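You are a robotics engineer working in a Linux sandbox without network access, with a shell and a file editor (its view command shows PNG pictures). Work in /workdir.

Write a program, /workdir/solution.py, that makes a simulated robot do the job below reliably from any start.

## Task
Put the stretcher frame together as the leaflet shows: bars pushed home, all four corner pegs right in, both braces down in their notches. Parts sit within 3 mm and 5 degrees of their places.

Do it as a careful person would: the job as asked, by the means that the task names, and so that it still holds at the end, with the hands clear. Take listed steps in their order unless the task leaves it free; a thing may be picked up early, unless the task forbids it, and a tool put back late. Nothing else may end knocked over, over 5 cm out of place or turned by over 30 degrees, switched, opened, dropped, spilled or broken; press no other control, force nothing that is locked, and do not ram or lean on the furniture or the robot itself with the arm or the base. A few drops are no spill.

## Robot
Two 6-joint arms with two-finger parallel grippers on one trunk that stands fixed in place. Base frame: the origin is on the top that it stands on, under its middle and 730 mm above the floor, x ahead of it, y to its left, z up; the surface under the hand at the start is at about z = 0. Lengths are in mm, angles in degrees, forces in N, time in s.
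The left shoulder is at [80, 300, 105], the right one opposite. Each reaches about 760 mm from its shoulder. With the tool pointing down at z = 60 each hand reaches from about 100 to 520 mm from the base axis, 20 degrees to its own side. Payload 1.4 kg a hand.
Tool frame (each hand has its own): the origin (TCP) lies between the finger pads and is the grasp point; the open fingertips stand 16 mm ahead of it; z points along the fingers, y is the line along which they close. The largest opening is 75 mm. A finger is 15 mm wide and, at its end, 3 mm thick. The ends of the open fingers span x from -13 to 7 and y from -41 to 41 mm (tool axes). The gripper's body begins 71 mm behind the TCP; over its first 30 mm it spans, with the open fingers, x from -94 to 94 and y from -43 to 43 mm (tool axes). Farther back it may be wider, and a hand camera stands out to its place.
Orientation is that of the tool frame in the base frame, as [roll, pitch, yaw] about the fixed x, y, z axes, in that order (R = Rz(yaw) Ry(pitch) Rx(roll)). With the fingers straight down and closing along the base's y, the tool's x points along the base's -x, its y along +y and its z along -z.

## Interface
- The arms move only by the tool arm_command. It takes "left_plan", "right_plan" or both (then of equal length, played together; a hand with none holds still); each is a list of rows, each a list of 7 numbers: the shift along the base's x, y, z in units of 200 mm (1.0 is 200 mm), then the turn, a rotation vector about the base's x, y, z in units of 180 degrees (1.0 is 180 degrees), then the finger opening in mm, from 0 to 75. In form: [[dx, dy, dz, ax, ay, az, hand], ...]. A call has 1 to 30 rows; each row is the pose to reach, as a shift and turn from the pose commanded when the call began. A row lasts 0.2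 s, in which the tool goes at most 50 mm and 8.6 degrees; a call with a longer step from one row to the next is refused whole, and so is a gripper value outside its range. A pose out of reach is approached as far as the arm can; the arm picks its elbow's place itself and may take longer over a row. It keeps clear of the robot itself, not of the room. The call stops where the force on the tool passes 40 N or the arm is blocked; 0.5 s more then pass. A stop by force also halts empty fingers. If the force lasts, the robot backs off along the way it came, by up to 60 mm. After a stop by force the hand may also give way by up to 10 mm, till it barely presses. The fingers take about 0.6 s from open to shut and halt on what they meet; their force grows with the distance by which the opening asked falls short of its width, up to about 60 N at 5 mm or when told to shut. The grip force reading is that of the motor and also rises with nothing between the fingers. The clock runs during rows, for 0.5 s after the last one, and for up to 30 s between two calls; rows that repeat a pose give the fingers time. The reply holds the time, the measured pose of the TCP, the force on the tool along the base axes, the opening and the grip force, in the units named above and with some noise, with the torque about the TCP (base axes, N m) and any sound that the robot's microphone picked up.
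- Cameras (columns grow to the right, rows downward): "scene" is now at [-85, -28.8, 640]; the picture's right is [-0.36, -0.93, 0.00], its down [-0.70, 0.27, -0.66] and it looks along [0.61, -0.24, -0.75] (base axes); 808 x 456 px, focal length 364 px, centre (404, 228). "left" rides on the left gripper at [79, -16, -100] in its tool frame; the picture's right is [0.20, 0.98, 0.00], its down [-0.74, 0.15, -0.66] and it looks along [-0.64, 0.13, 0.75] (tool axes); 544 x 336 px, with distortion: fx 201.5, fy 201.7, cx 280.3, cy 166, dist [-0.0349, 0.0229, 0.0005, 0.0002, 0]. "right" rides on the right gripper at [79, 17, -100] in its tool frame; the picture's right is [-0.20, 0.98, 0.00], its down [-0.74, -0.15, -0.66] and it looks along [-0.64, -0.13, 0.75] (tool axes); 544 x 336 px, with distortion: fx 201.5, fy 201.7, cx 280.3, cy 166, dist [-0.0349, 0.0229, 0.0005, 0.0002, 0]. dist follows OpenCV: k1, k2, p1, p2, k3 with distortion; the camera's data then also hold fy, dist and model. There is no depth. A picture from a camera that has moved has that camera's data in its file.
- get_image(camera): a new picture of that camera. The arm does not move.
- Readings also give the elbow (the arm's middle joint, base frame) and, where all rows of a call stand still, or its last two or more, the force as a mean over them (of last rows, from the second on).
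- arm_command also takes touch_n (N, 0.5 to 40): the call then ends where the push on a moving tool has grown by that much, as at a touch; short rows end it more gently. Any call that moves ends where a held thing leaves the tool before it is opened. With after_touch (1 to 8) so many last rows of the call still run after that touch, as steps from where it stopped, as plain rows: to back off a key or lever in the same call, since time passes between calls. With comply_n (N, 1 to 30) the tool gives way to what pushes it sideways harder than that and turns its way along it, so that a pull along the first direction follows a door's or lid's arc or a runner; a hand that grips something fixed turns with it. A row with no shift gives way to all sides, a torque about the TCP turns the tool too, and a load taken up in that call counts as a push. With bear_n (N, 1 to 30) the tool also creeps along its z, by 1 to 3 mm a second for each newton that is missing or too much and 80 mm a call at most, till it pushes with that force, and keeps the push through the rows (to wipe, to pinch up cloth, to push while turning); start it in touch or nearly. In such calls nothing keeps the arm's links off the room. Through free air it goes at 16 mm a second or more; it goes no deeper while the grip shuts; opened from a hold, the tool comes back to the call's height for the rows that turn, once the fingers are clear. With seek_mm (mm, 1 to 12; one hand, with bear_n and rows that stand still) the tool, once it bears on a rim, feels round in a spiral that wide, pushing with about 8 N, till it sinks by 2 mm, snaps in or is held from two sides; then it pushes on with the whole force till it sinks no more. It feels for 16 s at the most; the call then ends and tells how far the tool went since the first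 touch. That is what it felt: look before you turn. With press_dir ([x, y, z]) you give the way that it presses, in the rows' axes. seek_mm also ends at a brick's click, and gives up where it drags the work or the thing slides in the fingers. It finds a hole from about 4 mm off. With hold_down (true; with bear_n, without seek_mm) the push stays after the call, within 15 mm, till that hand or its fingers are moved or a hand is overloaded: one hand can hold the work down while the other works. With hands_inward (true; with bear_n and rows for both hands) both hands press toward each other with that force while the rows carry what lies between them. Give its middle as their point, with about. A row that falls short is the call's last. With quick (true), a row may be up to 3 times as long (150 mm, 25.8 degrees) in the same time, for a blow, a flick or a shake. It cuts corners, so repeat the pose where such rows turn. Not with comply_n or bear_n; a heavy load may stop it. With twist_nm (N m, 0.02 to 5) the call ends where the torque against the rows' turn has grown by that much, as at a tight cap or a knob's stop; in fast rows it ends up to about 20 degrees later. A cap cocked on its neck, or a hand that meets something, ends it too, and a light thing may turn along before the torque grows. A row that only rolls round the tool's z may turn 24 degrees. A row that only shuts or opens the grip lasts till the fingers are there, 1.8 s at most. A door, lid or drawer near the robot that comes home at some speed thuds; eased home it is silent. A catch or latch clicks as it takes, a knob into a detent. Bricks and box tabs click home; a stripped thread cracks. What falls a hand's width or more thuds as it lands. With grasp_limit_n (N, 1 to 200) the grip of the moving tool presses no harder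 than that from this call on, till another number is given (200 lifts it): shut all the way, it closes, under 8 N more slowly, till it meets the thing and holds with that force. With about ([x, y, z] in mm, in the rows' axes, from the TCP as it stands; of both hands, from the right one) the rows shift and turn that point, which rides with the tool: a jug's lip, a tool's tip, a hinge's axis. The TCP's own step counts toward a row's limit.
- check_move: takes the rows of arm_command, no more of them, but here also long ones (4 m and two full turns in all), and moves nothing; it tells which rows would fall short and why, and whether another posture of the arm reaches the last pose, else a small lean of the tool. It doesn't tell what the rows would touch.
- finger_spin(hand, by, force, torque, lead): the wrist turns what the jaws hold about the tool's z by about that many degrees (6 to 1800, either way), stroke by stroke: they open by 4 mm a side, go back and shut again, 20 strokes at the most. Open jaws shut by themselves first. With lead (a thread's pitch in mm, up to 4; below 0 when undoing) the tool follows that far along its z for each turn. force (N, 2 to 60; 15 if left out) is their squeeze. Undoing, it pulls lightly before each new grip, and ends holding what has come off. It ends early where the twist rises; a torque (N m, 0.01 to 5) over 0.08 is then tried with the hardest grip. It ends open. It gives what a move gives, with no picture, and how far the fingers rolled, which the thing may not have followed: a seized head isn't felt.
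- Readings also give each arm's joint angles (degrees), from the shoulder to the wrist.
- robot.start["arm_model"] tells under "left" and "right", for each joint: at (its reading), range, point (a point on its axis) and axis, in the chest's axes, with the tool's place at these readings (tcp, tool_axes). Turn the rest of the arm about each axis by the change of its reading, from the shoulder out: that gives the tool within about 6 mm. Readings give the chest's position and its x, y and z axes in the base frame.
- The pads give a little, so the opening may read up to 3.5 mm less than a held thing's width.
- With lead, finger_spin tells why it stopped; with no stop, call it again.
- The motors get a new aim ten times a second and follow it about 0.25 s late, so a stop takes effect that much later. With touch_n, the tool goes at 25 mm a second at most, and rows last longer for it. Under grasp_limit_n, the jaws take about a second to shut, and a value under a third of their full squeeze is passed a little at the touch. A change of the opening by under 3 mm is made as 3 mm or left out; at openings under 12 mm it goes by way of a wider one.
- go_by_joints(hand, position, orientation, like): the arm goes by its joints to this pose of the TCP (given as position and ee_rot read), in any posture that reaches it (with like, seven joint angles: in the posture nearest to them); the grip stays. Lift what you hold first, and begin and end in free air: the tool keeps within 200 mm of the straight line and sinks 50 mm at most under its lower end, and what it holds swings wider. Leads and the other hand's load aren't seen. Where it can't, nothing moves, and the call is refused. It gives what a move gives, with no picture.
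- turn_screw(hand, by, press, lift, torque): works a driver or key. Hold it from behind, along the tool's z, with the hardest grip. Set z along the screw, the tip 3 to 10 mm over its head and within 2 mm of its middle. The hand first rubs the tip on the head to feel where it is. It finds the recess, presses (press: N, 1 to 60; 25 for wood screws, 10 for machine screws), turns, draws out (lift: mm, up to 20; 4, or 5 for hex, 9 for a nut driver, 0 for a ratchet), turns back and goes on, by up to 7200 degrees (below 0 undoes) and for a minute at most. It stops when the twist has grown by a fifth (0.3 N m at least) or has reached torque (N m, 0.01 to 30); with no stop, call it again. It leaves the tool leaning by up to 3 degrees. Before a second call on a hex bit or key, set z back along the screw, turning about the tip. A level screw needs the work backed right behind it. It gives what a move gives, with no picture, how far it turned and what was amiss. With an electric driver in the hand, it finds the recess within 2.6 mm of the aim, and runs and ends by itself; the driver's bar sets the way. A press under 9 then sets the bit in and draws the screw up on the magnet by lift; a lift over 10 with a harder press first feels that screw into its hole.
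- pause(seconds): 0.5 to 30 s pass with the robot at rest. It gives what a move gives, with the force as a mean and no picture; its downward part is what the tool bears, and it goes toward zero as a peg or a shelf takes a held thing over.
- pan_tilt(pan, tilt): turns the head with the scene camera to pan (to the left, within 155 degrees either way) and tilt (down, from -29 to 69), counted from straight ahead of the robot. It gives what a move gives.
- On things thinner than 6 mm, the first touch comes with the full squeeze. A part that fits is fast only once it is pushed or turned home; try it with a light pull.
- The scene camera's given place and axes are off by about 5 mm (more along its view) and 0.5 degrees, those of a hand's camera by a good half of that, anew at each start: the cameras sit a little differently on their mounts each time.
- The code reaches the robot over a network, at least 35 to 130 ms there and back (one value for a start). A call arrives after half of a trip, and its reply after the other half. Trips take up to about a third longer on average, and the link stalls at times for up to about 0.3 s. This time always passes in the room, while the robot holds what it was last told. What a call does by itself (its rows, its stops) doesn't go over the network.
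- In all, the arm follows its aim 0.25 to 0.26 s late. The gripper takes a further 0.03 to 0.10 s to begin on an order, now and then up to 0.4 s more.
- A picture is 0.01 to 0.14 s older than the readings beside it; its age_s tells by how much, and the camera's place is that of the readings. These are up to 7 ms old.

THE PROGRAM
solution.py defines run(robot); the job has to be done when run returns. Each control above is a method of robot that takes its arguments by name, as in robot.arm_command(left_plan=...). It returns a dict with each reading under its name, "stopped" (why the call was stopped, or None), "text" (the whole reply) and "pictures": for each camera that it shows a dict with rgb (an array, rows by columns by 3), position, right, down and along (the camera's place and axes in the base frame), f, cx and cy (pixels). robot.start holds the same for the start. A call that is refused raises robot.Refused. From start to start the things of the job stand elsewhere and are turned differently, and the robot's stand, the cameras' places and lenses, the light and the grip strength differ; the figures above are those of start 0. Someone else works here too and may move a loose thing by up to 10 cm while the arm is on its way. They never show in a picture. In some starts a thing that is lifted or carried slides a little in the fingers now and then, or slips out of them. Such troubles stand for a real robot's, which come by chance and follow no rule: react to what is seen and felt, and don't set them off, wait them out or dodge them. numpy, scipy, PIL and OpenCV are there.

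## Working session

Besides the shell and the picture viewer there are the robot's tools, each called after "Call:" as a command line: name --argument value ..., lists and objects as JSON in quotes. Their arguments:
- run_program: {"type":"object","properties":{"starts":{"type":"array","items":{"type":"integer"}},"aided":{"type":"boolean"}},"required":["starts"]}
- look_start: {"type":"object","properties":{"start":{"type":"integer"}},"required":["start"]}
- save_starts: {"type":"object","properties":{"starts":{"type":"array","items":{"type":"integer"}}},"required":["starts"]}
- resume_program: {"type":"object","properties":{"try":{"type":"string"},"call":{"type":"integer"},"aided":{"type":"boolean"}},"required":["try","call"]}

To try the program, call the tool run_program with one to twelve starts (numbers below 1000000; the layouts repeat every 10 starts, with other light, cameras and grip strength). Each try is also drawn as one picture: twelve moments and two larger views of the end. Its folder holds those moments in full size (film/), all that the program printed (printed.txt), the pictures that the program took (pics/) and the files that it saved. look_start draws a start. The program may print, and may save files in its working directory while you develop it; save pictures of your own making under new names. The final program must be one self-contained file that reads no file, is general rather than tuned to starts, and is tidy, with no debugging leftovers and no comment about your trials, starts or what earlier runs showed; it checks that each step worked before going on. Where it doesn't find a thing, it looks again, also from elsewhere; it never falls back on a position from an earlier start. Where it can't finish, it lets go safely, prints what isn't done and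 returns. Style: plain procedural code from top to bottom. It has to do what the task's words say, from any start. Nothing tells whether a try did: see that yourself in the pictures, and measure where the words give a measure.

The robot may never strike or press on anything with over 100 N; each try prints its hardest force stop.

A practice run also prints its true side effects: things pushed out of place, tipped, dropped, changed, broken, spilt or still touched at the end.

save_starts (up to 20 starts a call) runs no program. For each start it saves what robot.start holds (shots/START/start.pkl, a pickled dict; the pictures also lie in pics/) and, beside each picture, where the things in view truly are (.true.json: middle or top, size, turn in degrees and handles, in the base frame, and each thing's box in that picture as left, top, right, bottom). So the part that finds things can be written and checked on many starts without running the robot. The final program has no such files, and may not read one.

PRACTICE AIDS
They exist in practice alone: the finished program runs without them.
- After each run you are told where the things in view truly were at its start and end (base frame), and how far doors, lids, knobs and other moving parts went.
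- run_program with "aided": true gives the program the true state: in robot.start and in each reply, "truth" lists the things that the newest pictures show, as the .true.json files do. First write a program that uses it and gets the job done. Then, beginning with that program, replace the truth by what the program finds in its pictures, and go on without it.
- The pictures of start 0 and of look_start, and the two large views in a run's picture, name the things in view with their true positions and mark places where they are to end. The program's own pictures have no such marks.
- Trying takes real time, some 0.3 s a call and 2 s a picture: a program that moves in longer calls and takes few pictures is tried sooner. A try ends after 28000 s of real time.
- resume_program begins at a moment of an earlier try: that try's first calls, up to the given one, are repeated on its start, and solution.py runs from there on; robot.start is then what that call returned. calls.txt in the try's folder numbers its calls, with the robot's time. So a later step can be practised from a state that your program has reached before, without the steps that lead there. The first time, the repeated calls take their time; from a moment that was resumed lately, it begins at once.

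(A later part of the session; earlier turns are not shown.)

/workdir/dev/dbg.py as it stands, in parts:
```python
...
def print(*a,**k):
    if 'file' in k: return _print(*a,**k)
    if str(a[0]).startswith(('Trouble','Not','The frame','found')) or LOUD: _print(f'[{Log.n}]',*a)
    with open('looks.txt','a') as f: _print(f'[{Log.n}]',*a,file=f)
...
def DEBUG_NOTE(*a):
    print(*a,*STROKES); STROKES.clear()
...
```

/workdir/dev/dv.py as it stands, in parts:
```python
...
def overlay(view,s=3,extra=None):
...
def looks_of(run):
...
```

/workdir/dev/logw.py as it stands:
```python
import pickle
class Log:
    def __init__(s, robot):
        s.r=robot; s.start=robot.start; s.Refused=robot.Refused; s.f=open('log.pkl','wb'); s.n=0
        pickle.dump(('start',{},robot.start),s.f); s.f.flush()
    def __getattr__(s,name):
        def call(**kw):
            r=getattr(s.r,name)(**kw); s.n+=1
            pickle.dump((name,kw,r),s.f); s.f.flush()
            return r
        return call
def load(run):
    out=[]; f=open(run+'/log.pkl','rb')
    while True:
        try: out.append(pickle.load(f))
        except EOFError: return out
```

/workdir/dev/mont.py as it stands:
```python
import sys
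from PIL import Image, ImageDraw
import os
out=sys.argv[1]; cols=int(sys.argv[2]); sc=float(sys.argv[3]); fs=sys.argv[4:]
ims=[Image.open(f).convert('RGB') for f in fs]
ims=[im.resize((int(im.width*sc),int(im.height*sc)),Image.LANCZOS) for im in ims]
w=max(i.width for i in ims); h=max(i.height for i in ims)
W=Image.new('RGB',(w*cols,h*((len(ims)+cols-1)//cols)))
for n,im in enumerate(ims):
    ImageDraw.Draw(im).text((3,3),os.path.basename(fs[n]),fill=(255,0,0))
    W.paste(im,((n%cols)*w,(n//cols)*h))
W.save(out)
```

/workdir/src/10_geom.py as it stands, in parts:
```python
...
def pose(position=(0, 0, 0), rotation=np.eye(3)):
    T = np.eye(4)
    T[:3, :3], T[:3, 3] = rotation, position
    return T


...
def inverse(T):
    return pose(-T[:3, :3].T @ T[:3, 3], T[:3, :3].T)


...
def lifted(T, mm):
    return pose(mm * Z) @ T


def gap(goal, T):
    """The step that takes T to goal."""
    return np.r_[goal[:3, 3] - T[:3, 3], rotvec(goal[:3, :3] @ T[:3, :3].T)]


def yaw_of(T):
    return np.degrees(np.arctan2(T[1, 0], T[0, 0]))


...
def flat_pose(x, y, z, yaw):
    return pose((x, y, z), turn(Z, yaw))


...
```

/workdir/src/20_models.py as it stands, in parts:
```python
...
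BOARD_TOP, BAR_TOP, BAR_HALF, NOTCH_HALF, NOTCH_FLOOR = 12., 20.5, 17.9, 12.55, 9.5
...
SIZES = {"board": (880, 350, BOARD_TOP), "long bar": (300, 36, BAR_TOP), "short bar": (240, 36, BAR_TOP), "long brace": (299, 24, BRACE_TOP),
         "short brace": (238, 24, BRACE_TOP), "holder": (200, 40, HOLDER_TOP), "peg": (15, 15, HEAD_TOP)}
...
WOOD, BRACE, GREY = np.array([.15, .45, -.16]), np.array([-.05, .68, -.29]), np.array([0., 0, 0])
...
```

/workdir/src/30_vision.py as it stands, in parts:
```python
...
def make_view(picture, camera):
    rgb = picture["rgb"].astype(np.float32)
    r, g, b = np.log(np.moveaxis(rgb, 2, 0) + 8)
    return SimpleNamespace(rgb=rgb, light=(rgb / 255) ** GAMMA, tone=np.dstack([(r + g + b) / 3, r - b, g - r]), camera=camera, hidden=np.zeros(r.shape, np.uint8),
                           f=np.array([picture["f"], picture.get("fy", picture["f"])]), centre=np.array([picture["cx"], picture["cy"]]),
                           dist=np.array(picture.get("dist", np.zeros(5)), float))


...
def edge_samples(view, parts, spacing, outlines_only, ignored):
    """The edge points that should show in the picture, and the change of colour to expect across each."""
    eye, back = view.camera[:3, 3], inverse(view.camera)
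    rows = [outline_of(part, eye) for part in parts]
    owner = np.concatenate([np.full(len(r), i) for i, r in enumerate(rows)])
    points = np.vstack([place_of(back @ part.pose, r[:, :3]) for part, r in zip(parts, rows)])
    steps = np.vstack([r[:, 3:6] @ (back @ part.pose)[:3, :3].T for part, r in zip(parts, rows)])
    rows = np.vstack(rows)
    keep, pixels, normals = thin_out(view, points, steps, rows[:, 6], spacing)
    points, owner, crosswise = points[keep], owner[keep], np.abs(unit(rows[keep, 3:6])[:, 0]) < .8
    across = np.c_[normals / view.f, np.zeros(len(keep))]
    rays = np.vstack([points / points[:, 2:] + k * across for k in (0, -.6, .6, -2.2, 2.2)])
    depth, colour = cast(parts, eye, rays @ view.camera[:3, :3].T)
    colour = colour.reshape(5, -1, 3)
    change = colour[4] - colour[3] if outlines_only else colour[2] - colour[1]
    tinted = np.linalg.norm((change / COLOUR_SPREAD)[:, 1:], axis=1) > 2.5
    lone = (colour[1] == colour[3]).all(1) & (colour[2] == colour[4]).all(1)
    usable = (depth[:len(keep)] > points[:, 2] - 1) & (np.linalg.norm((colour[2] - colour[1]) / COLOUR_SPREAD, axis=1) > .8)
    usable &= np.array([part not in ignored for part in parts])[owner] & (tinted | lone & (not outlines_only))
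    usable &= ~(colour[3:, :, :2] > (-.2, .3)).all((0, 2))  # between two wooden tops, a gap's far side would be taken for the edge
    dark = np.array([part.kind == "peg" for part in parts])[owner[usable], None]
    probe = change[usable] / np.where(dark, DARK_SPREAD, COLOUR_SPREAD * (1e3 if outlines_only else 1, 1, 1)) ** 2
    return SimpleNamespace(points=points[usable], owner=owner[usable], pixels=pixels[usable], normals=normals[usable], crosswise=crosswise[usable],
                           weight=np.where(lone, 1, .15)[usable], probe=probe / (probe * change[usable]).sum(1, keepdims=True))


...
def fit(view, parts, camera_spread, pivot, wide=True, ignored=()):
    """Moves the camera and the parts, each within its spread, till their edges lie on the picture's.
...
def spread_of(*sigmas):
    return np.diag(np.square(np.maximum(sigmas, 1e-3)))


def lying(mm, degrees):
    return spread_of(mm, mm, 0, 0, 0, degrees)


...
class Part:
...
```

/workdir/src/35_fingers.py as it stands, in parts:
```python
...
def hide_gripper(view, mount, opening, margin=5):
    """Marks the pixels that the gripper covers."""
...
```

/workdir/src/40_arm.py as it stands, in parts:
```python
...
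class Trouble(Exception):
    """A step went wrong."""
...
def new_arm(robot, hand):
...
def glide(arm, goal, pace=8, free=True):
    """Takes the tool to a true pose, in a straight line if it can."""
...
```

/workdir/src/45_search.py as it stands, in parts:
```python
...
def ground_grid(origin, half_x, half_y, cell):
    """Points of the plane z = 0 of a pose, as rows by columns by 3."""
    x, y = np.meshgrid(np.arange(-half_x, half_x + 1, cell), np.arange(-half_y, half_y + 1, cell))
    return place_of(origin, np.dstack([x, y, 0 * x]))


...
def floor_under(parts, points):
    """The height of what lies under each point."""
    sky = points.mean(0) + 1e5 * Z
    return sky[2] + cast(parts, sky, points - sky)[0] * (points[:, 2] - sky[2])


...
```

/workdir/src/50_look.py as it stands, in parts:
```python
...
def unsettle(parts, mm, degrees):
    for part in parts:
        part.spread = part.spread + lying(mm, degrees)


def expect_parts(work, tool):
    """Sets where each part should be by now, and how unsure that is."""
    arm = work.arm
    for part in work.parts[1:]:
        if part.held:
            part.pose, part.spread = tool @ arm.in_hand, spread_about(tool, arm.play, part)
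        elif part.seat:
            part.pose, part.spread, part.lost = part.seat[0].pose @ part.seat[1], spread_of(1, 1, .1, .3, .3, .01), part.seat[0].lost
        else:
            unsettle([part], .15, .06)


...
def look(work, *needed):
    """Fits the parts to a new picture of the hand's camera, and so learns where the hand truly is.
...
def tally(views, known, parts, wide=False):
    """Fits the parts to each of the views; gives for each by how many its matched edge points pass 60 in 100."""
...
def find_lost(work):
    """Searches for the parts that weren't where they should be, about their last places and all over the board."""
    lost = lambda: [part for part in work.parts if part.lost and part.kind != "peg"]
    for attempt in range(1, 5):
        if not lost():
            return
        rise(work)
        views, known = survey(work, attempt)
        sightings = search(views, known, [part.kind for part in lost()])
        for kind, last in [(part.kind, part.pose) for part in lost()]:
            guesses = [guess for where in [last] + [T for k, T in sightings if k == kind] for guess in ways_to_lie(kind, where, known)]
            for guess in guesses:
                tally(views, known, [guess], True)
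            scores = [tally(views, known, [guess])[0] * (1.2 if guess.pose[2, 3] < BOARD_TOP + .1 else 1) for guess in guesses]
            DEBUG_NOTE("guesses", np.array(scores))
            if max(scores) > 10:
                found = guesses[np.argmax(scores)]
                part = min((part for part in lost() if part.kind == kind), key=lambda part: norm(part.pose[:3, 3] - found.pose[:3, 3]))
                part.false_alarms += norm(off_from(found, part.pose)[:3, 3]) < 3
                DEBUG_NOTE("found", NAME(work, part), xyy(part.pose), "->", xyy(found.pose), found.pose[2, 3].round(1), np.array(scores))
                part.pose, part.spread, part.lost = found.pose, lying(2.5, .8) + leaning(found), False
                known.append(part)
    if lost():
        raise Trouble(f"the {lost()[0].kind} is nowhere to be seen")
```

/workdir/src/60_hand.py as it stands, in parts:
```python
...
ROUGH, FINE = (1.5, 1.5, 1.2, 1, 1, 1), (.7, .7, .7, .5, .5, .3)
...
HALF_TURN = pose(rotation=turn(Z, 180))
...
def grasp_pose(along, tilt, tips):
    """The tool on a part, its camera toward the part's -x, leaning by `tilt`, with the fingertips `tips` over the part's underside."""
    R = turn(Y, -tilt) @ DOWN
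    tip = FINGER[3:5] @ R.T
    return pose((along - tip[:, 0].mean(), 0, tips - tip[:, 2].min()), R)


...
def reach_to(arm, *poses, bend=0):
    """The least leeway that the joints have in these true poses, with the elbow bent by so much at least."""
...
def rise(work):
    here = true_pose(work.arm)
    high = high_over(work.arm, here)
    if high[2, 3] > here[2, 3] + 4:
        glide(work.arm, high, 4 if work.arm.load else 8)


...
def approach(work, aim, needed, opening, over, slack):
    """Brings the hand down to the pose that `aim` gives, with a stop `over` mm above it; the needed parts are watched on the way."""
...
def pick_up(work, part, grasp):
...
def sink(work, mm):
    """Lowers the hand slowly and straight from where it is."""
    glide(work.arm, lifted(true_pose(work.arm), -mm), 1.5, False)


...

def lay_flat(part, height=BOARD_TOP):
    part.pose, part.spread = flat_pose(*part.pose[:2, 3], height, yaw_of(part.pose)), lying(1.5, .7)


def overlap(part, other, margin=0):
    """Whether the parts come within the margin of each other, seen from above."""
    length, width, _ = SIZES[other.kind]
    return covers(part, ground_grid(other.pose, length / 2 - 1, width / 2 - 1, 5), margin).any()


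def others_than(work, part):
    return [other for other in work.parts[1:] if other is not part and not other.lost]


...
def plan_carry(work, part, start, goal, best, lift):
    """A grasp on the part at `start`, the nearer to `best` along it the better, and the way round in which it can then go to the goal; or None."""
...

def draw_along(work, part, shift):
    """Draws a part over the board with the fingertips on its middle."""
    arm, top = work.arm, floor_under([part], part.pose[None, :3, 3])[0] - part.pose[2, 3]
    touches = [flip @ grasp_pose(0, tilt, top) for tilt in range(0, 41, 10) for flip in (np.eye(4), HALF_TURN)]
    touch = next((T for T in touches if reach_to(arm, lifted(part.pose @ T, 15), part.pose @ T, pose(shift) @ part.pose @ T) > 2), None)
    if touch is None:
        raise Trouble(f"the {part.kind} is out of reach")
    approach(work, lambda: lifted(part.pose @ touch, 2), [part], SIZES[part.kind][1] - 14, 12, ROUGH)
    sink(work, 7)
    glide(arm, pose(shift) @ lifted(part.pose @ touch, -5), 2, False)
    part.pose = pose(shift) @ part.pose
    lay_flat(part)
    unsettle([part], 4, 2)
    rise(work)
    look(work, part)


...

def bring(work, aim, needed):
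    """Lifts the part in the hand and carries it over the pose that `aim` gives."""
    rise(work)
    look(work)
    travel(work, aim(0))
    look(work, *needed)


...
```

View /workdir/tmp/m.png

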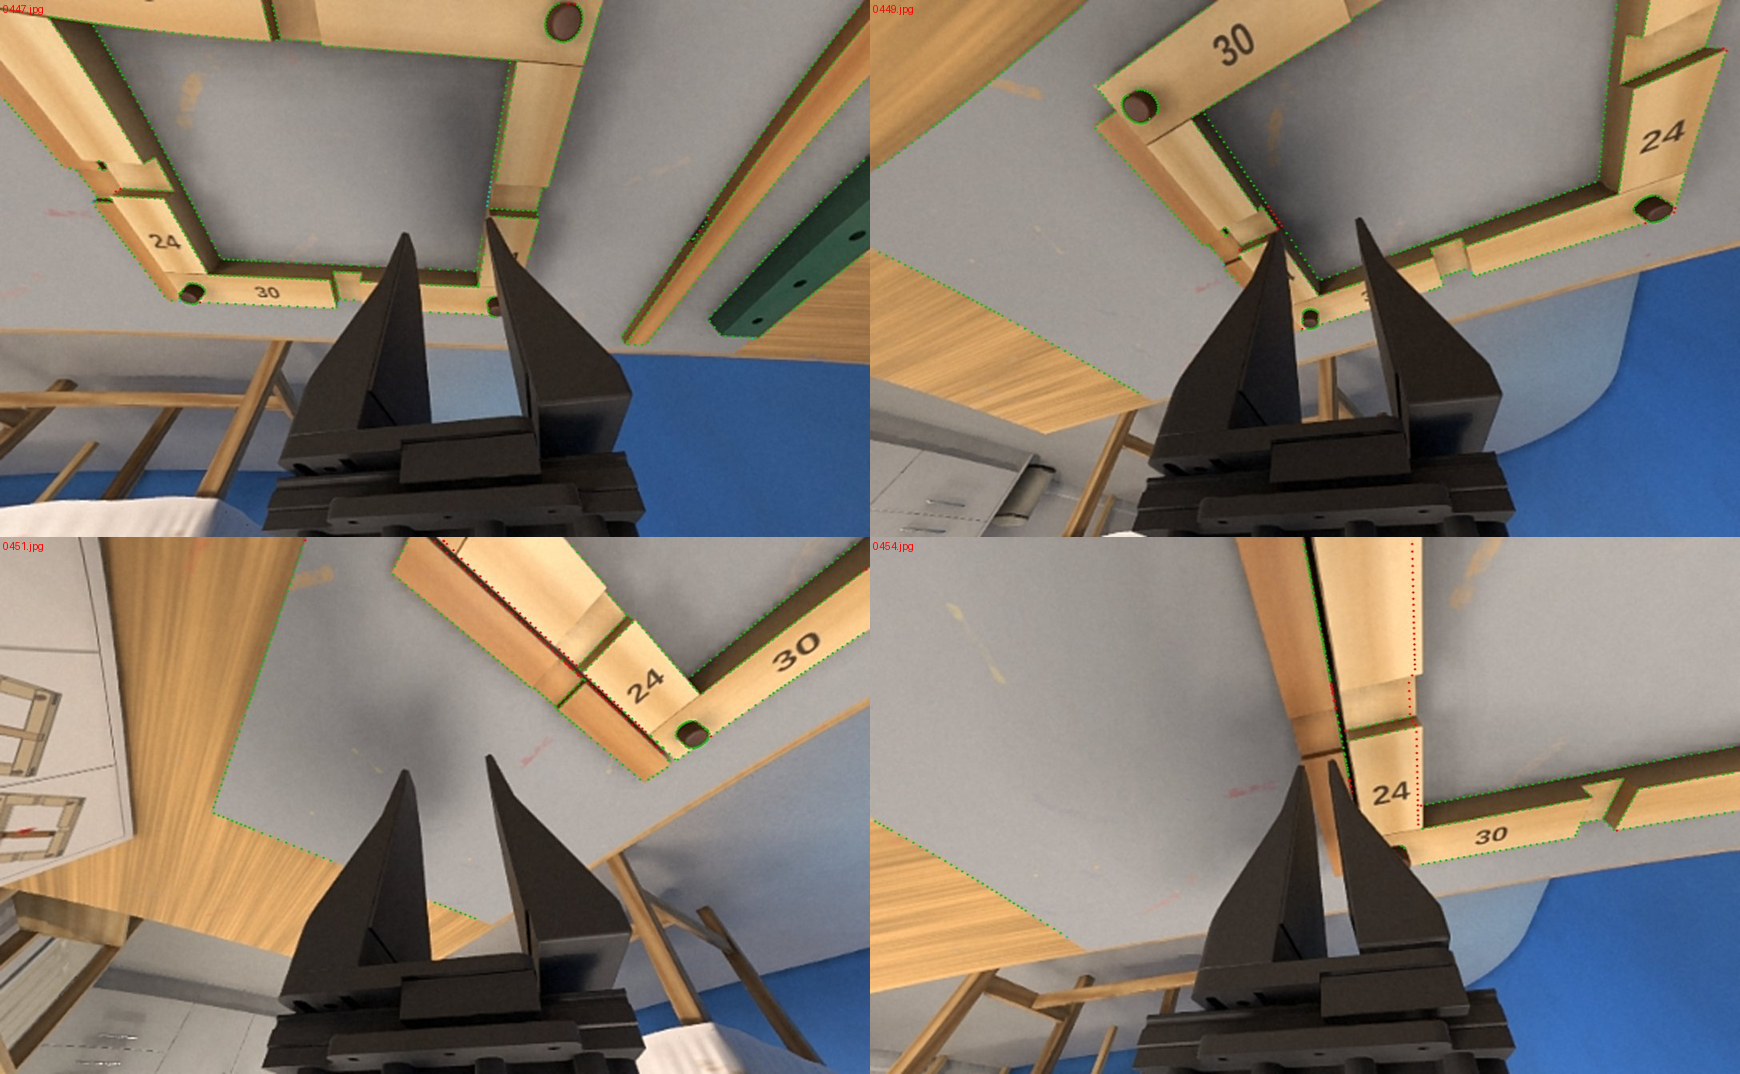

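```bash
cd /workdir && tail -36 runs/038_start64/looks.txt | cut -c1-190
```

```text
  [366] look [ 0.7  0.  -0.1  0.3 -0.  -0. ] bd:64/1.0 B:106/1.0 A:185/1.0 S0:146/1.0 S1:96/1.0 sb:151/1.0 p1:21/1.0 p2:36/1.0
  [368] look [-0.  -0.3  0.1 -0.  -0.  -0.1] bd:53/1.0 B:47/1.0 A:236/0.9 S0:104/1.0 lb:111/1.0 S1:105/1.0 sb:115/1.0 p0:15/1.0 p1:17/1.0 p2:35/1.0 p3:36/1.0
[368] frame A [ 248.6 -313.3  -90.1] S0 [-0.08, 0.25, 0.06] S1 [-0.07, -0.34, 0.13] B [-0.28, -0.05, 0.04]
  [370] look [ 3.3 -0.6  1.2  0.  -0.2  0. ] bd:66/1.0 B:52/1.0 S1:161/1.0 sb:187/1.0 p0:31/1.0
  [374] look [ 0.2 -0.4 -0.1  0.1 -0.  -0.1] bd:61/1.0 B:33/1.0 S1:94/1.0 sb:206/1.0 p0:34/1.0
  [376] look [-0.6  0.6 -0.4  0.2  0.2  0. ] bd:58/1.0 B:31/1.0 S1:82/1.0 sb:189/1.0 p0:37/1.0
  [380] look [ 0.7 -0.6  0.5 -0.1 -0.1 -0.1] bd:56/1.0 B:29/1.0 S1:63/1.0 sb:201/1.0 p0:37/1.0
  [382] look [ 0.5  0.4 -0.1 -0.1 -0.   0. ] bd:61/1.0 B:29/1.0 S1:63/1.0 sb:79/1.0 p0:37/1.0
  [384] look [ 0.5  0.3 -0.1  0.  -0.1  0. ] bd:69/1.0 B:51/1.0 S1:160/1.0 sb:71/1.0 p0:31/1.0
[397] guesses [-12.7 104.3 108.7 108.6 107.4 105.7 108.1 106.1]
[397] found sb [ 364.2 -474.2   -0.3] -> [ 363.4 -492.2   -0.1] 11.0 [-12.7 104.3 108.7 108.6 107.4 105.7 108.1 106.1]
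  [399] look [-1.4 -0.8  0.   0.1 -0.2 -0.1] bd:79/1.0 B:132/1.0 S0:115/0.8 lb:122/1.0 h:56/0.9 p1:18/1.0
  [401] look [-0.4 -0.9  0.  -0.1  0.1 -0.1] B:110/1.0 A:92/1.0 S0:98/1.0 lb:190/1.0 S1:156/1.0 sb:94/1.0 h:65/1.0 p0:19/1.0 p3:29/1.0
  [403] look [ 0.1 -0.2 -0.2 -0.1 -0.  -0.1] bd:93/1.0 B:148/1.0 A:61/1.0 S0:126/1.0 S1:96/0.9 sb:71/1.0 p0:15/1.0 p1:27/1.0 p2:33/1.0
  [405] look [-0.3  0.1  0.1  0.  -0.   0.1] bd:74/1.0 B:108/1.0 S1:89/1.0 sb:91/1.0 p0:30/1.0
  [408] look [-1.  -0.1  0.1  0.1  0.1  0. ] bd:42/1.0 B:146/1.0 S1:127/1.0 sb:150/1.0 p0:20/1.0
  [410] look [-0.3 -0.2 -0.3 -0.  -0.  -0.1] bd:36/1.0 B:136/1.0 S1:162/0.9 sb:117/1.0
  [412] look [-0.  -0.   0.2 -0.  -0.1  0. ] bd:35/1.0 B:141/1.0 S1:166/0.9 sb:117/1.0
  [414] look [-0.2 -0.1 -0.1 -0.  -0.1 -0. ] bd:33/1.0 B:139/1.0 S1:166/0.9 sb:110/1.0
  [418] look [ 0.4  0.4 -0.5  0.1 -0.1 -0. ] bd:43/1.0 B:145/1.0 S1:156/1.0 sb:110/1.0 p0:29/1.0
  [420] look [-0.6  0.1 -0.1 -0.   0.2  0.1] bd:46/1.0 B:128/1.0 S1:127/1.0 sb:190/1.0
  [422] look [ 0.  -0.2  0.4 -0.   0.  -0. ] bd:40/1.0 B:106/1.0 S1:152/1.0 sb:189/1.0
  [424] look [ 0.3 -0.3 -0.   0.   0.   0. ] bd:38/1.0 B:109/1.0 S1:159/1.0 sb:171/1.0
  [426] look [-0.3  0.1  0.  -0.   0.   0. ] bd:37/1.0 B:112/1.0 S1:161/1.0 sb:165/1.0
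  [428] look [-0.  -0.1  0.1 -0.   0.  -0. ] bd:37/1.0 B:122/1.0 S1:190/1.0 sb:79/1.0
  [430] look [ 0.2 -0.3 -0.2 -0.  -0.1 -0. ] bd:48/1.0 B:140/1.0 S1:147/1.0 sb:71/1.0
[443] guesses [ 30.9  84.8 -26.  -81.6  31.3  44.4  69.2  40.8]
[443] found sb [ 360.8 -462.2   -0.3] -> [ 362.1 -479.3   -0. ] 11.1 [ 30.9  84.8 -26.  -81.6  31.3  44.4  69.2  40.8]
  [445] look [-1.  -0.2  0.3  0.1 -0.1 -0.1] bd:77/1.0 B:127/0.8 S0:114/0.8 lb:125/1.0 h:56/0.9 p1:18/1.0
  [447] look [-0.5 -0.6 -0.1 -0.1  0.  -0.1] B:110/1.0 A:93/1.0 S0:95/1.0 lb:191/1.0 S1:116/1.0 sb:49/1.0 h:64/1.0 p0:18/1.0 p3:32/0.9
  [449] look [ 0.3 -0.1  0.2 -0.1 -0.1 -0.1] bd:92/1.0 B:151/1.0 A:53/1.0 S0:122/1.0 S1:76/0.9 sb:44/1.0 p0:15/1.0 p1:27/1.0 p2:33/1.0
  [451] look [-0.1 -0.8  0.3  0.1 -0.   0.1] bd:74/1.0 B:107/1.0 S1:91/0.6 sb:91/0.8 p0:30/1.0
  [454] look [-0.9 -1.5  0.7  0.3  0.3  0.3] bd:36/1.0 B:163/1.0 S1:75/0.9 sb:110/0.5
  [454] look [-1.  -1.6  0.8  0.3  0.4  0.3] bd:35/1.0 B:163/1.0 S1:75/0.9 sb:113/0.6
  [454] look [-0.7  0.2  0.1  0.1  0.1  0. ] bd:35/1.0 B:161/1.0 S1:83/0.8 sb:130/0.4
  [454] look [-0.2  3.6 -0.5 -0.3  0.1 -0.3] bd:35/1.0 B:160/1.0 S1:148/0.6 sb:130/0.4
```

```bash
cd /workdir && python3 - <<'E'
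p='src/30_vision.py'; s=open(p).read()
s=s.replace("for k in (0, -.6, .6, -2.2, 2.2)])","for k in (0, -.6, .6, -2.2, 2.2, -8, 8)])")
s=s.replace("colour = colour.reshape(5, -1, 3)","colour = colour.reshape(7, -1, 3)")
s=s.replace('''    usable &= ~(colour[3:, :, :2] > (-.2, .3)).all((0, 2))  # between two wooden tops, a gap's far side would be taken for the edge
''','''    wooden_top, board = (colour[..., :2] > (-.2, .3)).all(2), (colour == GREY).all(2)
    usable &= ~(wooden_top[3] & wooden_top[4] | (board[3:5] & wooden_top[5:]).any(0))  # a narrow gap's far side would be taken for the edge
''')
open(p,'w').write(s)
E
cat > dev/t37.py <<'E'
import sys,time; sys.path.insert(0,'/workdir/dev')
from dv import *
D=looks_of('runs/038_start64'); good={p['name']:p['pose'] for p in D[430][3]}
good['sb']=flat_pose(362,-479.0,12,0)
for n in (447,449,451,454):
    r=D[n]; parts=[Part(**{k:u for k,u in p.items() if k!='name'}) for p in r[3]]
    for p,q in zip(parts,r[3]):
        p.pose=good[q['name']]; p.lost=False
        if p.kind!='board': p.spread=lying(1,.4) if q['name']!='sb' else lying(2.5,.8)
    view=make_view(r[1],r[2]); hide_gripper(view,r[4],r[5])
    fit(view,parts,spread_of(2,2,1.5,.6,.6,.6),(r[2]@inverse(r[4]))[:3,3])
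    print(n,*[f"{q['name']}:{p.seen:.0f}/{p.share:.1f} {gap(p.pose,good[q['name']])[[0,1,5]].round(1)}" for p,q in zip(parts,r[3]) if q['name'] in('S1','sb','B')])
    cv2.imwrite(f'tmp/o{n}.jpg',overlay(view,2))
E
python3 dev/t37.py;  python3 dev/mont.py tmp/m.png 2 .8 tmp/o451.jpg tmp/o454.jpg
```

```text
447 B:111/1.0 [ 0.1 -0.5 -0. ] S1:112/1.0 [ 0.1  0.4 -0. ] sb:48/1.0 [-0.3  0.9 -0.1]
449 B:151/1.0 [-0.2 -0.1 -0. ] S1:76/0.9 [-0.1  0.2 -0. ] sb:41/1.0 [-0.2  0.3 -0.1]
451 B:103/1.0 [ 0.2  0.1 -0. ] S1:48/1.0 [-0.   0.3  0.1] sb:73/1.0 [-0.4  0.2 -0.1]
454 B:159/1.0 [-0.2 -0.   0.1] S1:63/1.0 [0.2 0.6 0. ] sb:57/1.0 [-0.2  0.7 -0.1]
```

View /workdir/tmp/m.png

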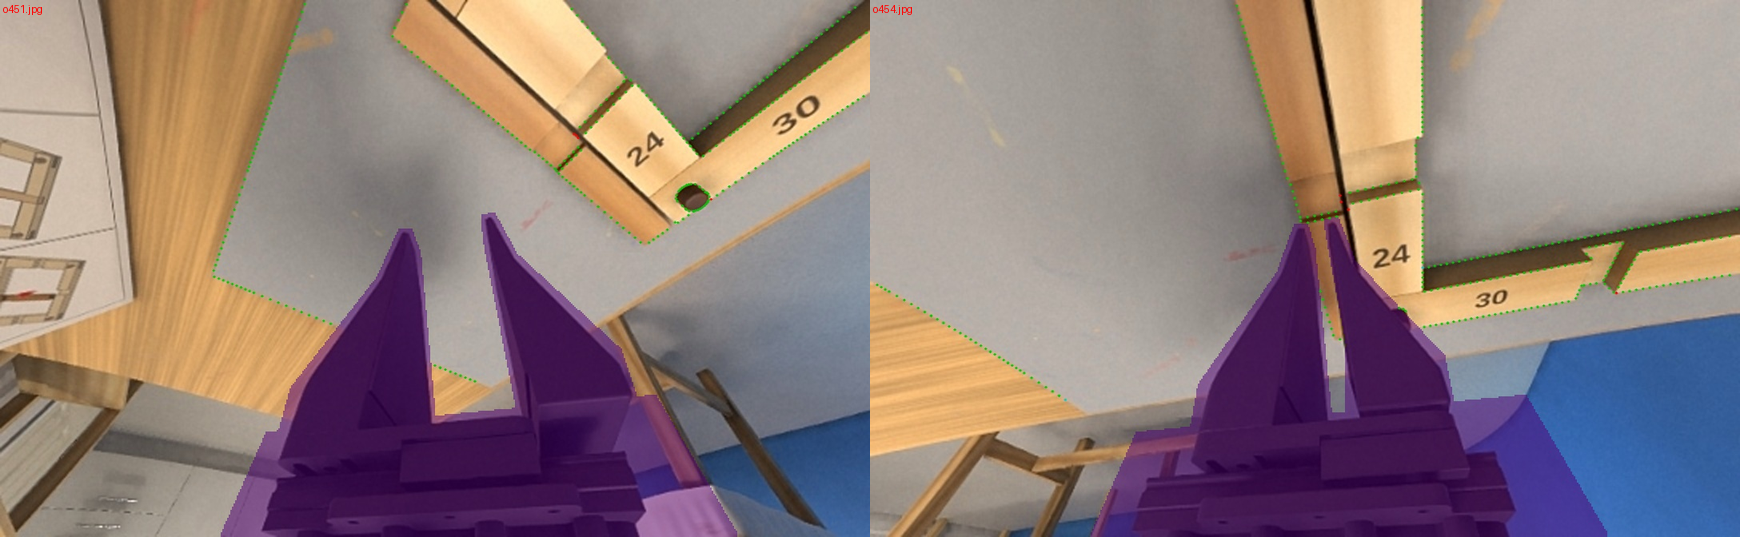

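```bash
cd /workdir && python3 - <<'E'
p='src/50_look.py'; s=open(p).read()
s=s.replace("scores = [tally(views, known, [guess])[0] * (1.2 if guess.pose[2, 3] < BOARD_TOP + .1 else 1) for guess in guesses]","scores = [tally(views, known, [guess])[0] for guess in guesses]")
s=s.replace("""                part = min((part for part in lost() if""","""                if found.pose[2, 3] < BOARD_TOP + 2.5:
                    lay_flat(found)
                part = min((part for part in lost() if""")
s=s.replace('''            DEBUG_NOTE("guesses", np.array(scores))
''','')
lf='''def lay_flat(part, height=BOARD_TOP):
    part.pose, part.spread = flat_pose(*part.pose[:2, 3], height, yaw_of(part.pose)), lying(1.5, .7)


'''
s=s.replace("def expect_parts(",lf+"def expect_parts(")
open(p,'w').write(s)
p='src/60_hand.py'; s=open(p).read()
s=s.replace(lf,'')
open(p,'w').write(s)
E
sed -i 's/^SHARES=.*/SHARES=(.5,.55,.6,.65,.7,.8,.9,1.0)/' dev/e14.py && ./mkr e14 031_start64 364
```

```text
(no output)
```

Call:
resume_program --try "031_start64" --call 364 --aided true

```text
start 64: the program ran to its end; ended at 686 s after 50 calls; force stops 0; side effects: none; picture: runs/039_start64/film.png
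truly, at the start (base frame, mm): long stretcher bar middle [250.0, -305.0, 23.0], turned 90.0 degrees; long stretcher bar middle [375.0, -680.0, 23.0], turned -179.0 degrees; short stretcher bar middle [385.0, -530.0, 23.0], turned 88.0 degrees; short stretcher bar middle [365.0, -80.0, 23.0], turned 92.0 degrees; short cross brace middle [375.0, -605.0, 18.0], turned 180.0 degrees; long cross brace middle [375.0, -5.0, 18.0], turned 180.0 degrees; corner peg middle [460.0, 80.0, 32.0], turned 90.0 degrees; corner peg middle [410.0, 80.0, 32.0], turned 90.0 degrees; corner peg middle [360.0, 80.0, 32.0], turned 90.0 degrees; corner peg middle [310.0, 80.0, 32.0], turned 90.0 degrees; work board middle [375.0, -305.0, 6.0], turned 90.0 degrees; peg holder middle [385.0, 80.0, 24.0], turned 90.0 degrees
truly, at the end (base frame, mm): long stretcher bar middle [250.0, -306.0, 23.0], turned 90.0 degrees; long stretcher bar middle [454.0, -305.0, 23.0], turned 90.0 degrees; short stretcher bar middle [352.0, -438.0, 23.0], turned 90.0 degrees; short stretcher bar middle [352.0, -174.0, 23.0], turned 90.0 degrees; short cross brace middle [364.0, -479.0, 18.0], turned -179.0 degrees; long cross brace middle [375.0, -5.0, 18.0], turned -180.0 degrees; corner peg middle [454.0, -437.0, 30.0], turned 26.0 degrees; corner peg middle [454.0, -173.0, 30.0], turned 60.0 degrees; corner peg middle [250.0, -174.0, 30.0], turned 66.0 degrees; work board middle [375.0, -305.0, 6.0], turned 90.0 degrees; peg holder middle [387.0, 82.0, 24.0], turned 90.0 degrees; leaflet middle [23.0, -642.0, 133.0], turned 96.0 degrees
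[393] found sb [ 360.4 -461.9   -0.3] -> [ 362.6 -480.2   -0.4] 12.0 [61.2 66.4 60.6 62.4 62.3 62.6 62.6 62.6]
drop 0 402 truth [ 362.2 -479.2   18. ] 180.0 0 seen [ 361.8 -479.8   17.1] -0.3 0.0 False []
Trouble the hand can't take the short brace to its place
```

```bash
cd /workdir && tail -8 runs/039_start64/looks.txt | cut -c1-190; python3 dev/mont.py tmp/m.png 3 .55 $(ls runs/039_start64/ov/*.jpg | tail -5); python3 - <<'E'
import sys; sys.path.insert(0,'/workdir/dev')
from dv import *
L=load('runs/039_start64')
for n,(name,kw,r) in enumerate(L):
    if n>38 and 'right_position' in r: print(n+364,name,len(kw.get('right_plan',[])),r['right_position'],r['right_ft_force'],r['right_opening'])
E
```

```text
  [397] look [-0.7 -0.9  0.1 -0.1  0.1 -0.1] B:111/1.0 A:94/1.0 S0:97/1.0 lb:190/1.0 S1:116/1.0 sb:51/1.0 h:64/1.0 p0:19/1.0 p3:27/1.0
  [399] look [-0.3 -0.3 -0.2 -0.2 -0.  -0. ] bd:92/1.0 B:151/1.0 A:53/1.0 S0:119/1.0 S1:76/0.9 sb:43/1.0 p0:15/1.0 p1:27/1.0 p2:32/1.0
  [401] look [-0.3 -0.3  0.5 -0.1 -0.1  0.1] bd:75/1.0 B:103/1.0 S1:49/1.0 sb:73/1.0 p0:30/1.0
  [404] look [-0.7  0.4 -0.2  0.1 -0.1 -0.1] bd:38/1.0 B:154/1.0 S1:65/1.0 sb:63/1.0
  [406] look [ 0.5 -0.4 -0.1 -0.1 -0.2 -0. ] bd:33/1.0 B:143/1.0 S1:87/1.0 sb:52/1.0
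  [408] look [ 0.1  0.2 -0.6 -0.1 -0.3  0. ] bd:31/1.0 B:146/1.0 S1:98/1.0 sb:53/1.0
  [410] look [ 0.1  0.1 -0.2 -0.  -0.2 -0.1] bd:31/1.0 B:150/1.0 S1:99/1.0 sb:53/1.0
  [414] look [ 0.5 -0.1 -0.4  0.1 -0.1  0.1] bd:42/1.0 B:148/1.0 S1:144/1.0 sb:101/1.0 p0:22/1.0
403 arm_command 12 [363.3, -472.0, 75.3] [0.4, 0.1, 4.3] 10.0
405 arm_command 9 [363.6, -472.1, 47.4] [0.2, -0.3, 3.5] 10.0
407 arm_command 6 [363.4, -472.1, 41.2] [0.7, -1.3, 3.1] 10.0
409 arm_command 6 [363.2, -471.9, 35.3] [0.4, -0.1, 2.2] 10.0
411 arm_command 9 [363.8, -472.1, 33.0] [0.2, 0.1, 6.6] 10.0
412 arm_command 15 [363.5, -488.2, 33.4] [-7.0, 6.2, 1.0] 9.9
413 arm_command 10 [361.6, -490.7, 76.5] [-0.3, 0.8, -4.1] 10.0
```

View /workdir/tmp/m.png

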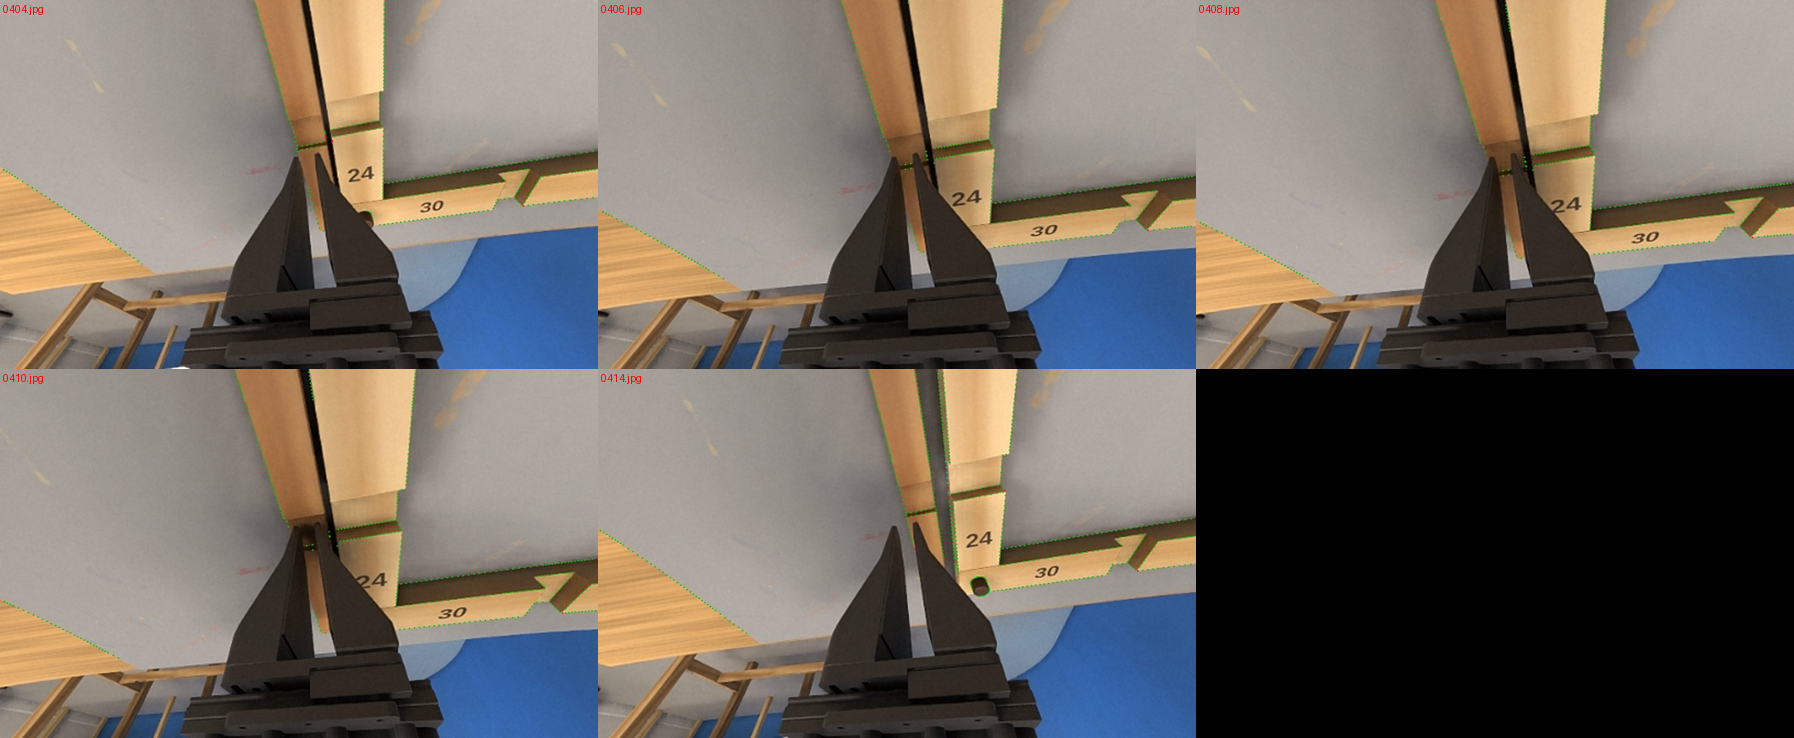

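```bash
cd /workdir && python3 - <<'E'
p='src/60_hand.py'; s=open(p).read()
old=s[s.index("def draw_along("):s.index("def bring(")]
new='''def draw_along(work, part, stroke):
    """Draws a part over the board with the fingertips on its middle; they slip, so it follows only part of the way."""
    arm, top = work.arm, floor_under([part], part.pose[None, :3, 3])[0] - part.pose[2, 3]
    touches = [flip @ grasp_pose(0, tilt, top) for tilt in range(0, 41, 10) for flip in (np.eye(4), HALF_TURN)]
    touch = next((T for T in touches if reach_to(arm, lifted(part.pose @ T, 15), part.pose @ T, pose(stroke) @ part.pose @ T) > 2), None)
    if touch is None:
        raise Trouble(f"the {part.kind} is out of reach")
    approach(work, lambda: lifted(part.pose @ touch, 2), [part], SIZES[part.kind][1] - 14, 12, ROUGH)
    sink(work, 9)
    glide(arm, pose(stroke) @ lifted(part.pose @ touch, -7), 2, False)
    part.pose = pose(stroke / 2) @ part.pose
    lay_flat(part)
    unsettle([part], 6, 2)
    rise(work)
    look(work, part)


def way_out(work, part, fits):
    """The shortest shift that takes a part clear of the others to a pose that `fits`, with as much room again beyond it."""
    for shift in sorted(ground_grid(flat_pose(0, 0, 0, yaw_of(part.pose)), 45, 30, 15).reshape(-1, 3), key=norm)[1:]:
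        poses = [pose(share * shift) @ part.pose for share in (1, 2)]
        if not any(overlap(replace(part, pose=T), other) for T in poses for other in others_than(work, part)) and fits(poses[0]):
            return shift
    raise Trouble(f"the hand can't get at the {part.kind}")


def take(work, part, goal, best, lift):
    """Takes the part, unless it is in the hand; gives the way round in which it is to go to the goal."""
    plan_from = lambda start: plan_carry(work, part, start, goal, best, lift)
    for strokes in range(5):
        if plan := plan_from(part.pose):
            if not part.held:
                pick_up(work, part, plan[0])
            return plan[1]
        if not part.held and strokes < 4:
            draw_along(work, part, 2 * way_out(work, part, plan_from))
    raise Trouble(f"the hand can't take the {part.kind} to its place")


'''
s=s.replace(old,new)
open(p,'w').write(s)
E
./mkr e14 031_start64 364
```

```text
(no output)
```

Call:
resume_program --try "031_start64" --call 364 --aided true

```text
start 64: the program ran to its end; ended at 1098 s after 296 calls; force stops 0; side effects: none; picture: runs/040_start64/film.png
truly, at the start (base frame, mm): long stretcher bar middle [250.0, -305.0, 23.0], turned 90.0 degrees; long stretcher bar middle [375.0, -680.0, 23.0], turned -179.0 degrees; short stretcher bar middle [385.0, -530.0, 23.0], turned 88.0 degrees; short stretcher bar middle [365.0, -80.0, 23.0], turned 92.0 degrees; short cross brace middle [375.0, -605.0, 18.0], turned 180.0 degrees; long cross brace middle [375.0, -5.0, 18.0], turned 180.0 degrees; corner peg middle [460.0, 80.0, 32.0], turned 90.0 degrees; corner peg middle [410.0, 80.0, 32.0], turned 90.0 degrees; corner peg middle [360.0, 80.0, 32.0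], turned 90.0 degrees; corner peg middle [310.0, 80.0, 32.0], turned 90.0 degrees; work board middle [375.0, -305.0, 6.0], turned 90.0 degrees; peg holder middle [385.0, 80.0, 24.0], turned 90.0 degrees
truly, at the end (base frame, mm): long stretcher bar middle [250.0, -306.0, 23.0], turned 90.0 degrees; long stretcher bar middle [454.0, -305.0, 23.0], turned 90.0 degrees; short stretcher bar middle [352.0, -438.0, 23.0], turned 90.0 degrees; short stretcher bar middle [352.0, -174.0, 23.0], turned 90.0 degrees; short cross brace middle [354.0, -320.0, 39.0], turned -179.0 degrees; long cross brace middle [375.0, -5.0, 18.0], turned 180.0 degrees; corner peg middle [454.0, -438.0, 30.0], turned 27.0 degrees; corner peg middle [454.0, -173.0, 30.0], turned 60.0 degrees; corner peg middle [250.0, -438.0, 30.0], turned 1.0 degrees; corner peg middle [250.0, -174.0, 30.0], turned 66.0 degrees; peg holder middle [387.0, 82.0, 24.0], turned 90.0 degrees; work board middle [375.0, -305.0, 6.0], turned 90.0 degrees; leaflet middle [23.0, -642.0, 133.0], turned 96.0 degrees
[397] found sb [ 361.1 -462.7    0. ] -> [ 362.  -481.2   -0.3] 12.0 [ 61.9  67.2 -40.8 -85.6  62.6  62.2  62.2  62.6]
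drop 0 406 truth [ 361.2 -480.3   18. ] -180.0 0 seen [ 361.4 -480.9   17.1] -0.2 0.0 False []
[443] found sb [ 360.2 -446.5   -0.3] -> [ 360.7 -498.4    0.7] 12.0 [   1.2  -36.6 -114.2 -161.    51.4   59.4   66.2   57.3]
drop 1 452 truth [ 360.1 -495.6   18. ] -180.0 180 seen [ 360.2 -496.7   17.1] -0.0 0.0 False []
[477] found sb [ 359.2 -432.3   -0.1] -> [ 360.5 -448.5    0.5] 43.5 [ -1.1 -35.2  60.4  53.2 -27.4  22.6 -37.5  60.5]
drop 2 486 truth [ 360.1 -446.5   50. ] -180.0 180 seen [ 360.  -448.3   49.2] 0.3 0.8 False []
[511] found sb [ 358.6 -416.2   -0.1] -> [ 366.1 -424.1    0.2] 34.0 [-58.4  34.8  42.4  42.9   5.  -23.5  21.1 -53.1]
drop 3 520 truth [ 367.1 -424.5   39. ] -180.0 180 seen [ 362.9 -425.8   41.4] 0.4 5.5 False []
[547] found sb [ 357.7 -400.6   -0.1] -> [ 356.7 -419.9   -1.6] 34.6 [-44.1  34.6  35.1  35.6]
drop 4 556 truth [ 360.1 -420.5   39. ] 178.0 180 seen [ 359.5 -422.1   37.5] -1.8 2.1 False []
[583] found sb [ 354.8 -370.8   -0.2] -> [ 356.6 -390.    -0.3] 31.6 [-41.7  44.2  38.4  42.5 -49.6  43.7  43.2  42.9]
drop 5 592 truth [ 355.1 -388.5   39. ] -180.0 180 seen [ 355.5 -389.3   37.9] -0.1 2.1 False []
[617] found sb [ 352.5 -341.2   -0.1] -> [ 354.5 -361.1   -3.2] 26.6 [-12.1  43.8  44.2  43.  -36.4  36.2  31.4  25.3]
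drop 6 626 truth [ 354.  -357.7   39. ] 177.0 180 seen [ 353.5 -358.    37.9] -2.8 0.2 False []
[651] found sb [ 350.7 -310.7   -0.3] -> [ 354.5 -331.6    0.7] 30.1 [ 9.5 38.9 77.7 41.4  8.7 39.  12.4 41. ]
drop 7 660 truth [ 352.  -327.7   39. ] -179.0 180 seen [ 356.3 -328.3   29. ] 0.4 14.4 False []
```

```bash
cd /workdir && cp -r src bak/src_1400 && cat > dev/t38.py <<'E'
import sys,time; sys.path.insert(0,'/workdir/dev')
from dv import *
class R: start=load('runs/033_start78')[0][2]
arm=new_arm(R,'right'); print(arm.limits.T)
print('tilt pick: leeway by direction of the tip relative to inward (0 = tip toward the foot)')
for tilt in (-42,-35):
  for reach in (200,260,320,380,440,500):
    place=arm.points[0]*(1,1,0)+(reach,0,12)
    print(tilt,reach,[round(reach_to(arm,flat_pose(*place,a)@grasp_pose(0,tilt,1.5))) for a in range(0,181,15)])
print('upright at tilt 48/55 by reach')
for tilt in (48,55): print([(r,round(reach_to(arm,flat_pose(60+r,-300,32,0)@grasp_pose(0,tilt,2)))) for r in range(200,620,30)])
print('plain pick leeway, best over tilt -20..45')
for reach in (200,260,320,380,440,500,560):
    place=arm.points[0]*(1,1,0)+(reach,0,12)
    print(reach,[max(round(reach_to(arm,flat_pose(*place,a)@grasp_pose(0,t,1.5))) for t in range(-20,46,10)) for a in range(0,181,15)])
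E
python3 dev/t38.py
```

```text
[[-148.  -88.    2.  -88.    2. -118.]
 [ 173.  118.  175.   88.  178.  118.]]
tilt pick: leeway by direction of the tip relative to inward (0 = tip toward the foot)
-42 200 [1, 2, 4, 8, 12, 18, 25, 33, 27, 17, 7, -17, -62]
-42 260 [-9, -8, -5, 0, 7, 15, 25, 36, 35, 16, -8, -35, -62]
-42 320 [-29, -26, -19, -11, -2, 9, 22, 37, 26, 5, -18, -40, -62]
-42 380 [-1, -1, -1, -1, -17, 0, 17, 35, 20, -2, -23, -43, -62]
-42 440 [-1, -1, -1, -1, -1, -1, 8, 30, 15, -6, -26, -45, -62]
-42 500 [-1, -1, -1, -1, -1, -1, -1, 21, 11, -9, -28, -46, -62]
-35 200 [7, 7, 9, 13, 17, 22, 28, 34, 27, 18, 6, -23, -62]
-35 260 [-2, -1, 2, 6, 12, 19, 28, 38, 31, 12, -10, -36, -62]
-35 320 [-16, -15, -10, -4, 5, 14, 26, 38, 23, 3, -18, -40, -62]
-35 380 [-1, -1, -1, -1, -8, 6, 21, 36, 18, -2, -22, -42, -62]
-35 440 [-1, -1, -1, -1, -1, -11, 12, 30, 14, -6, -25, -44, -62]
-35 500 [-1, -1, -1, -1, -1, -1, -1, 21, 11, -8, -27, -45, -62]
upright at tilt 48/55 by reach
[(200, 12), (230, 14), (260, 17), (290, 21), (320, 26), (350, 31), (380, 37), (410, 44), (440, 51), (470, 58), (500, 66), (530, 75), (560, 69), (590, 58)]
[(200, 7), (230, 8), (260, 10), (290, 14), (320, 18), (350, 24), (380, 30), (410, 36), (440, 43), (470, 50), (500, 57), (530, 66), (560, 74), (590, 69)]
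plain pick leeway, best over tilt -20..45
200 [38, 38, 38, 38, 38, 35, 34, 35, 29, 12, -8, -33, -62]
260 [44, 43, 43, 44, 43, 37, 35, 37, 21, 3, -17, -39, -62]
320 [53, 53, 51, 50, 48, 36, 33, 32, 16, -2, -21, -41, -62]
380 [56, 57, 59, 56, 50, 34, 28, 29, 12, -5, -24, -43, -62]
440 [63, 61, 64, 57, 46, 29, 20, 27, 10, -1, -1, -1, -1]
500 [75, 73, 66, 55, 39, 19, 3, 17, 8, -1, -1, -1, -1]
560 [58, 56, 50, 38, 16, -1, -1, -1, 7, -1, -1, -1, -1]
```

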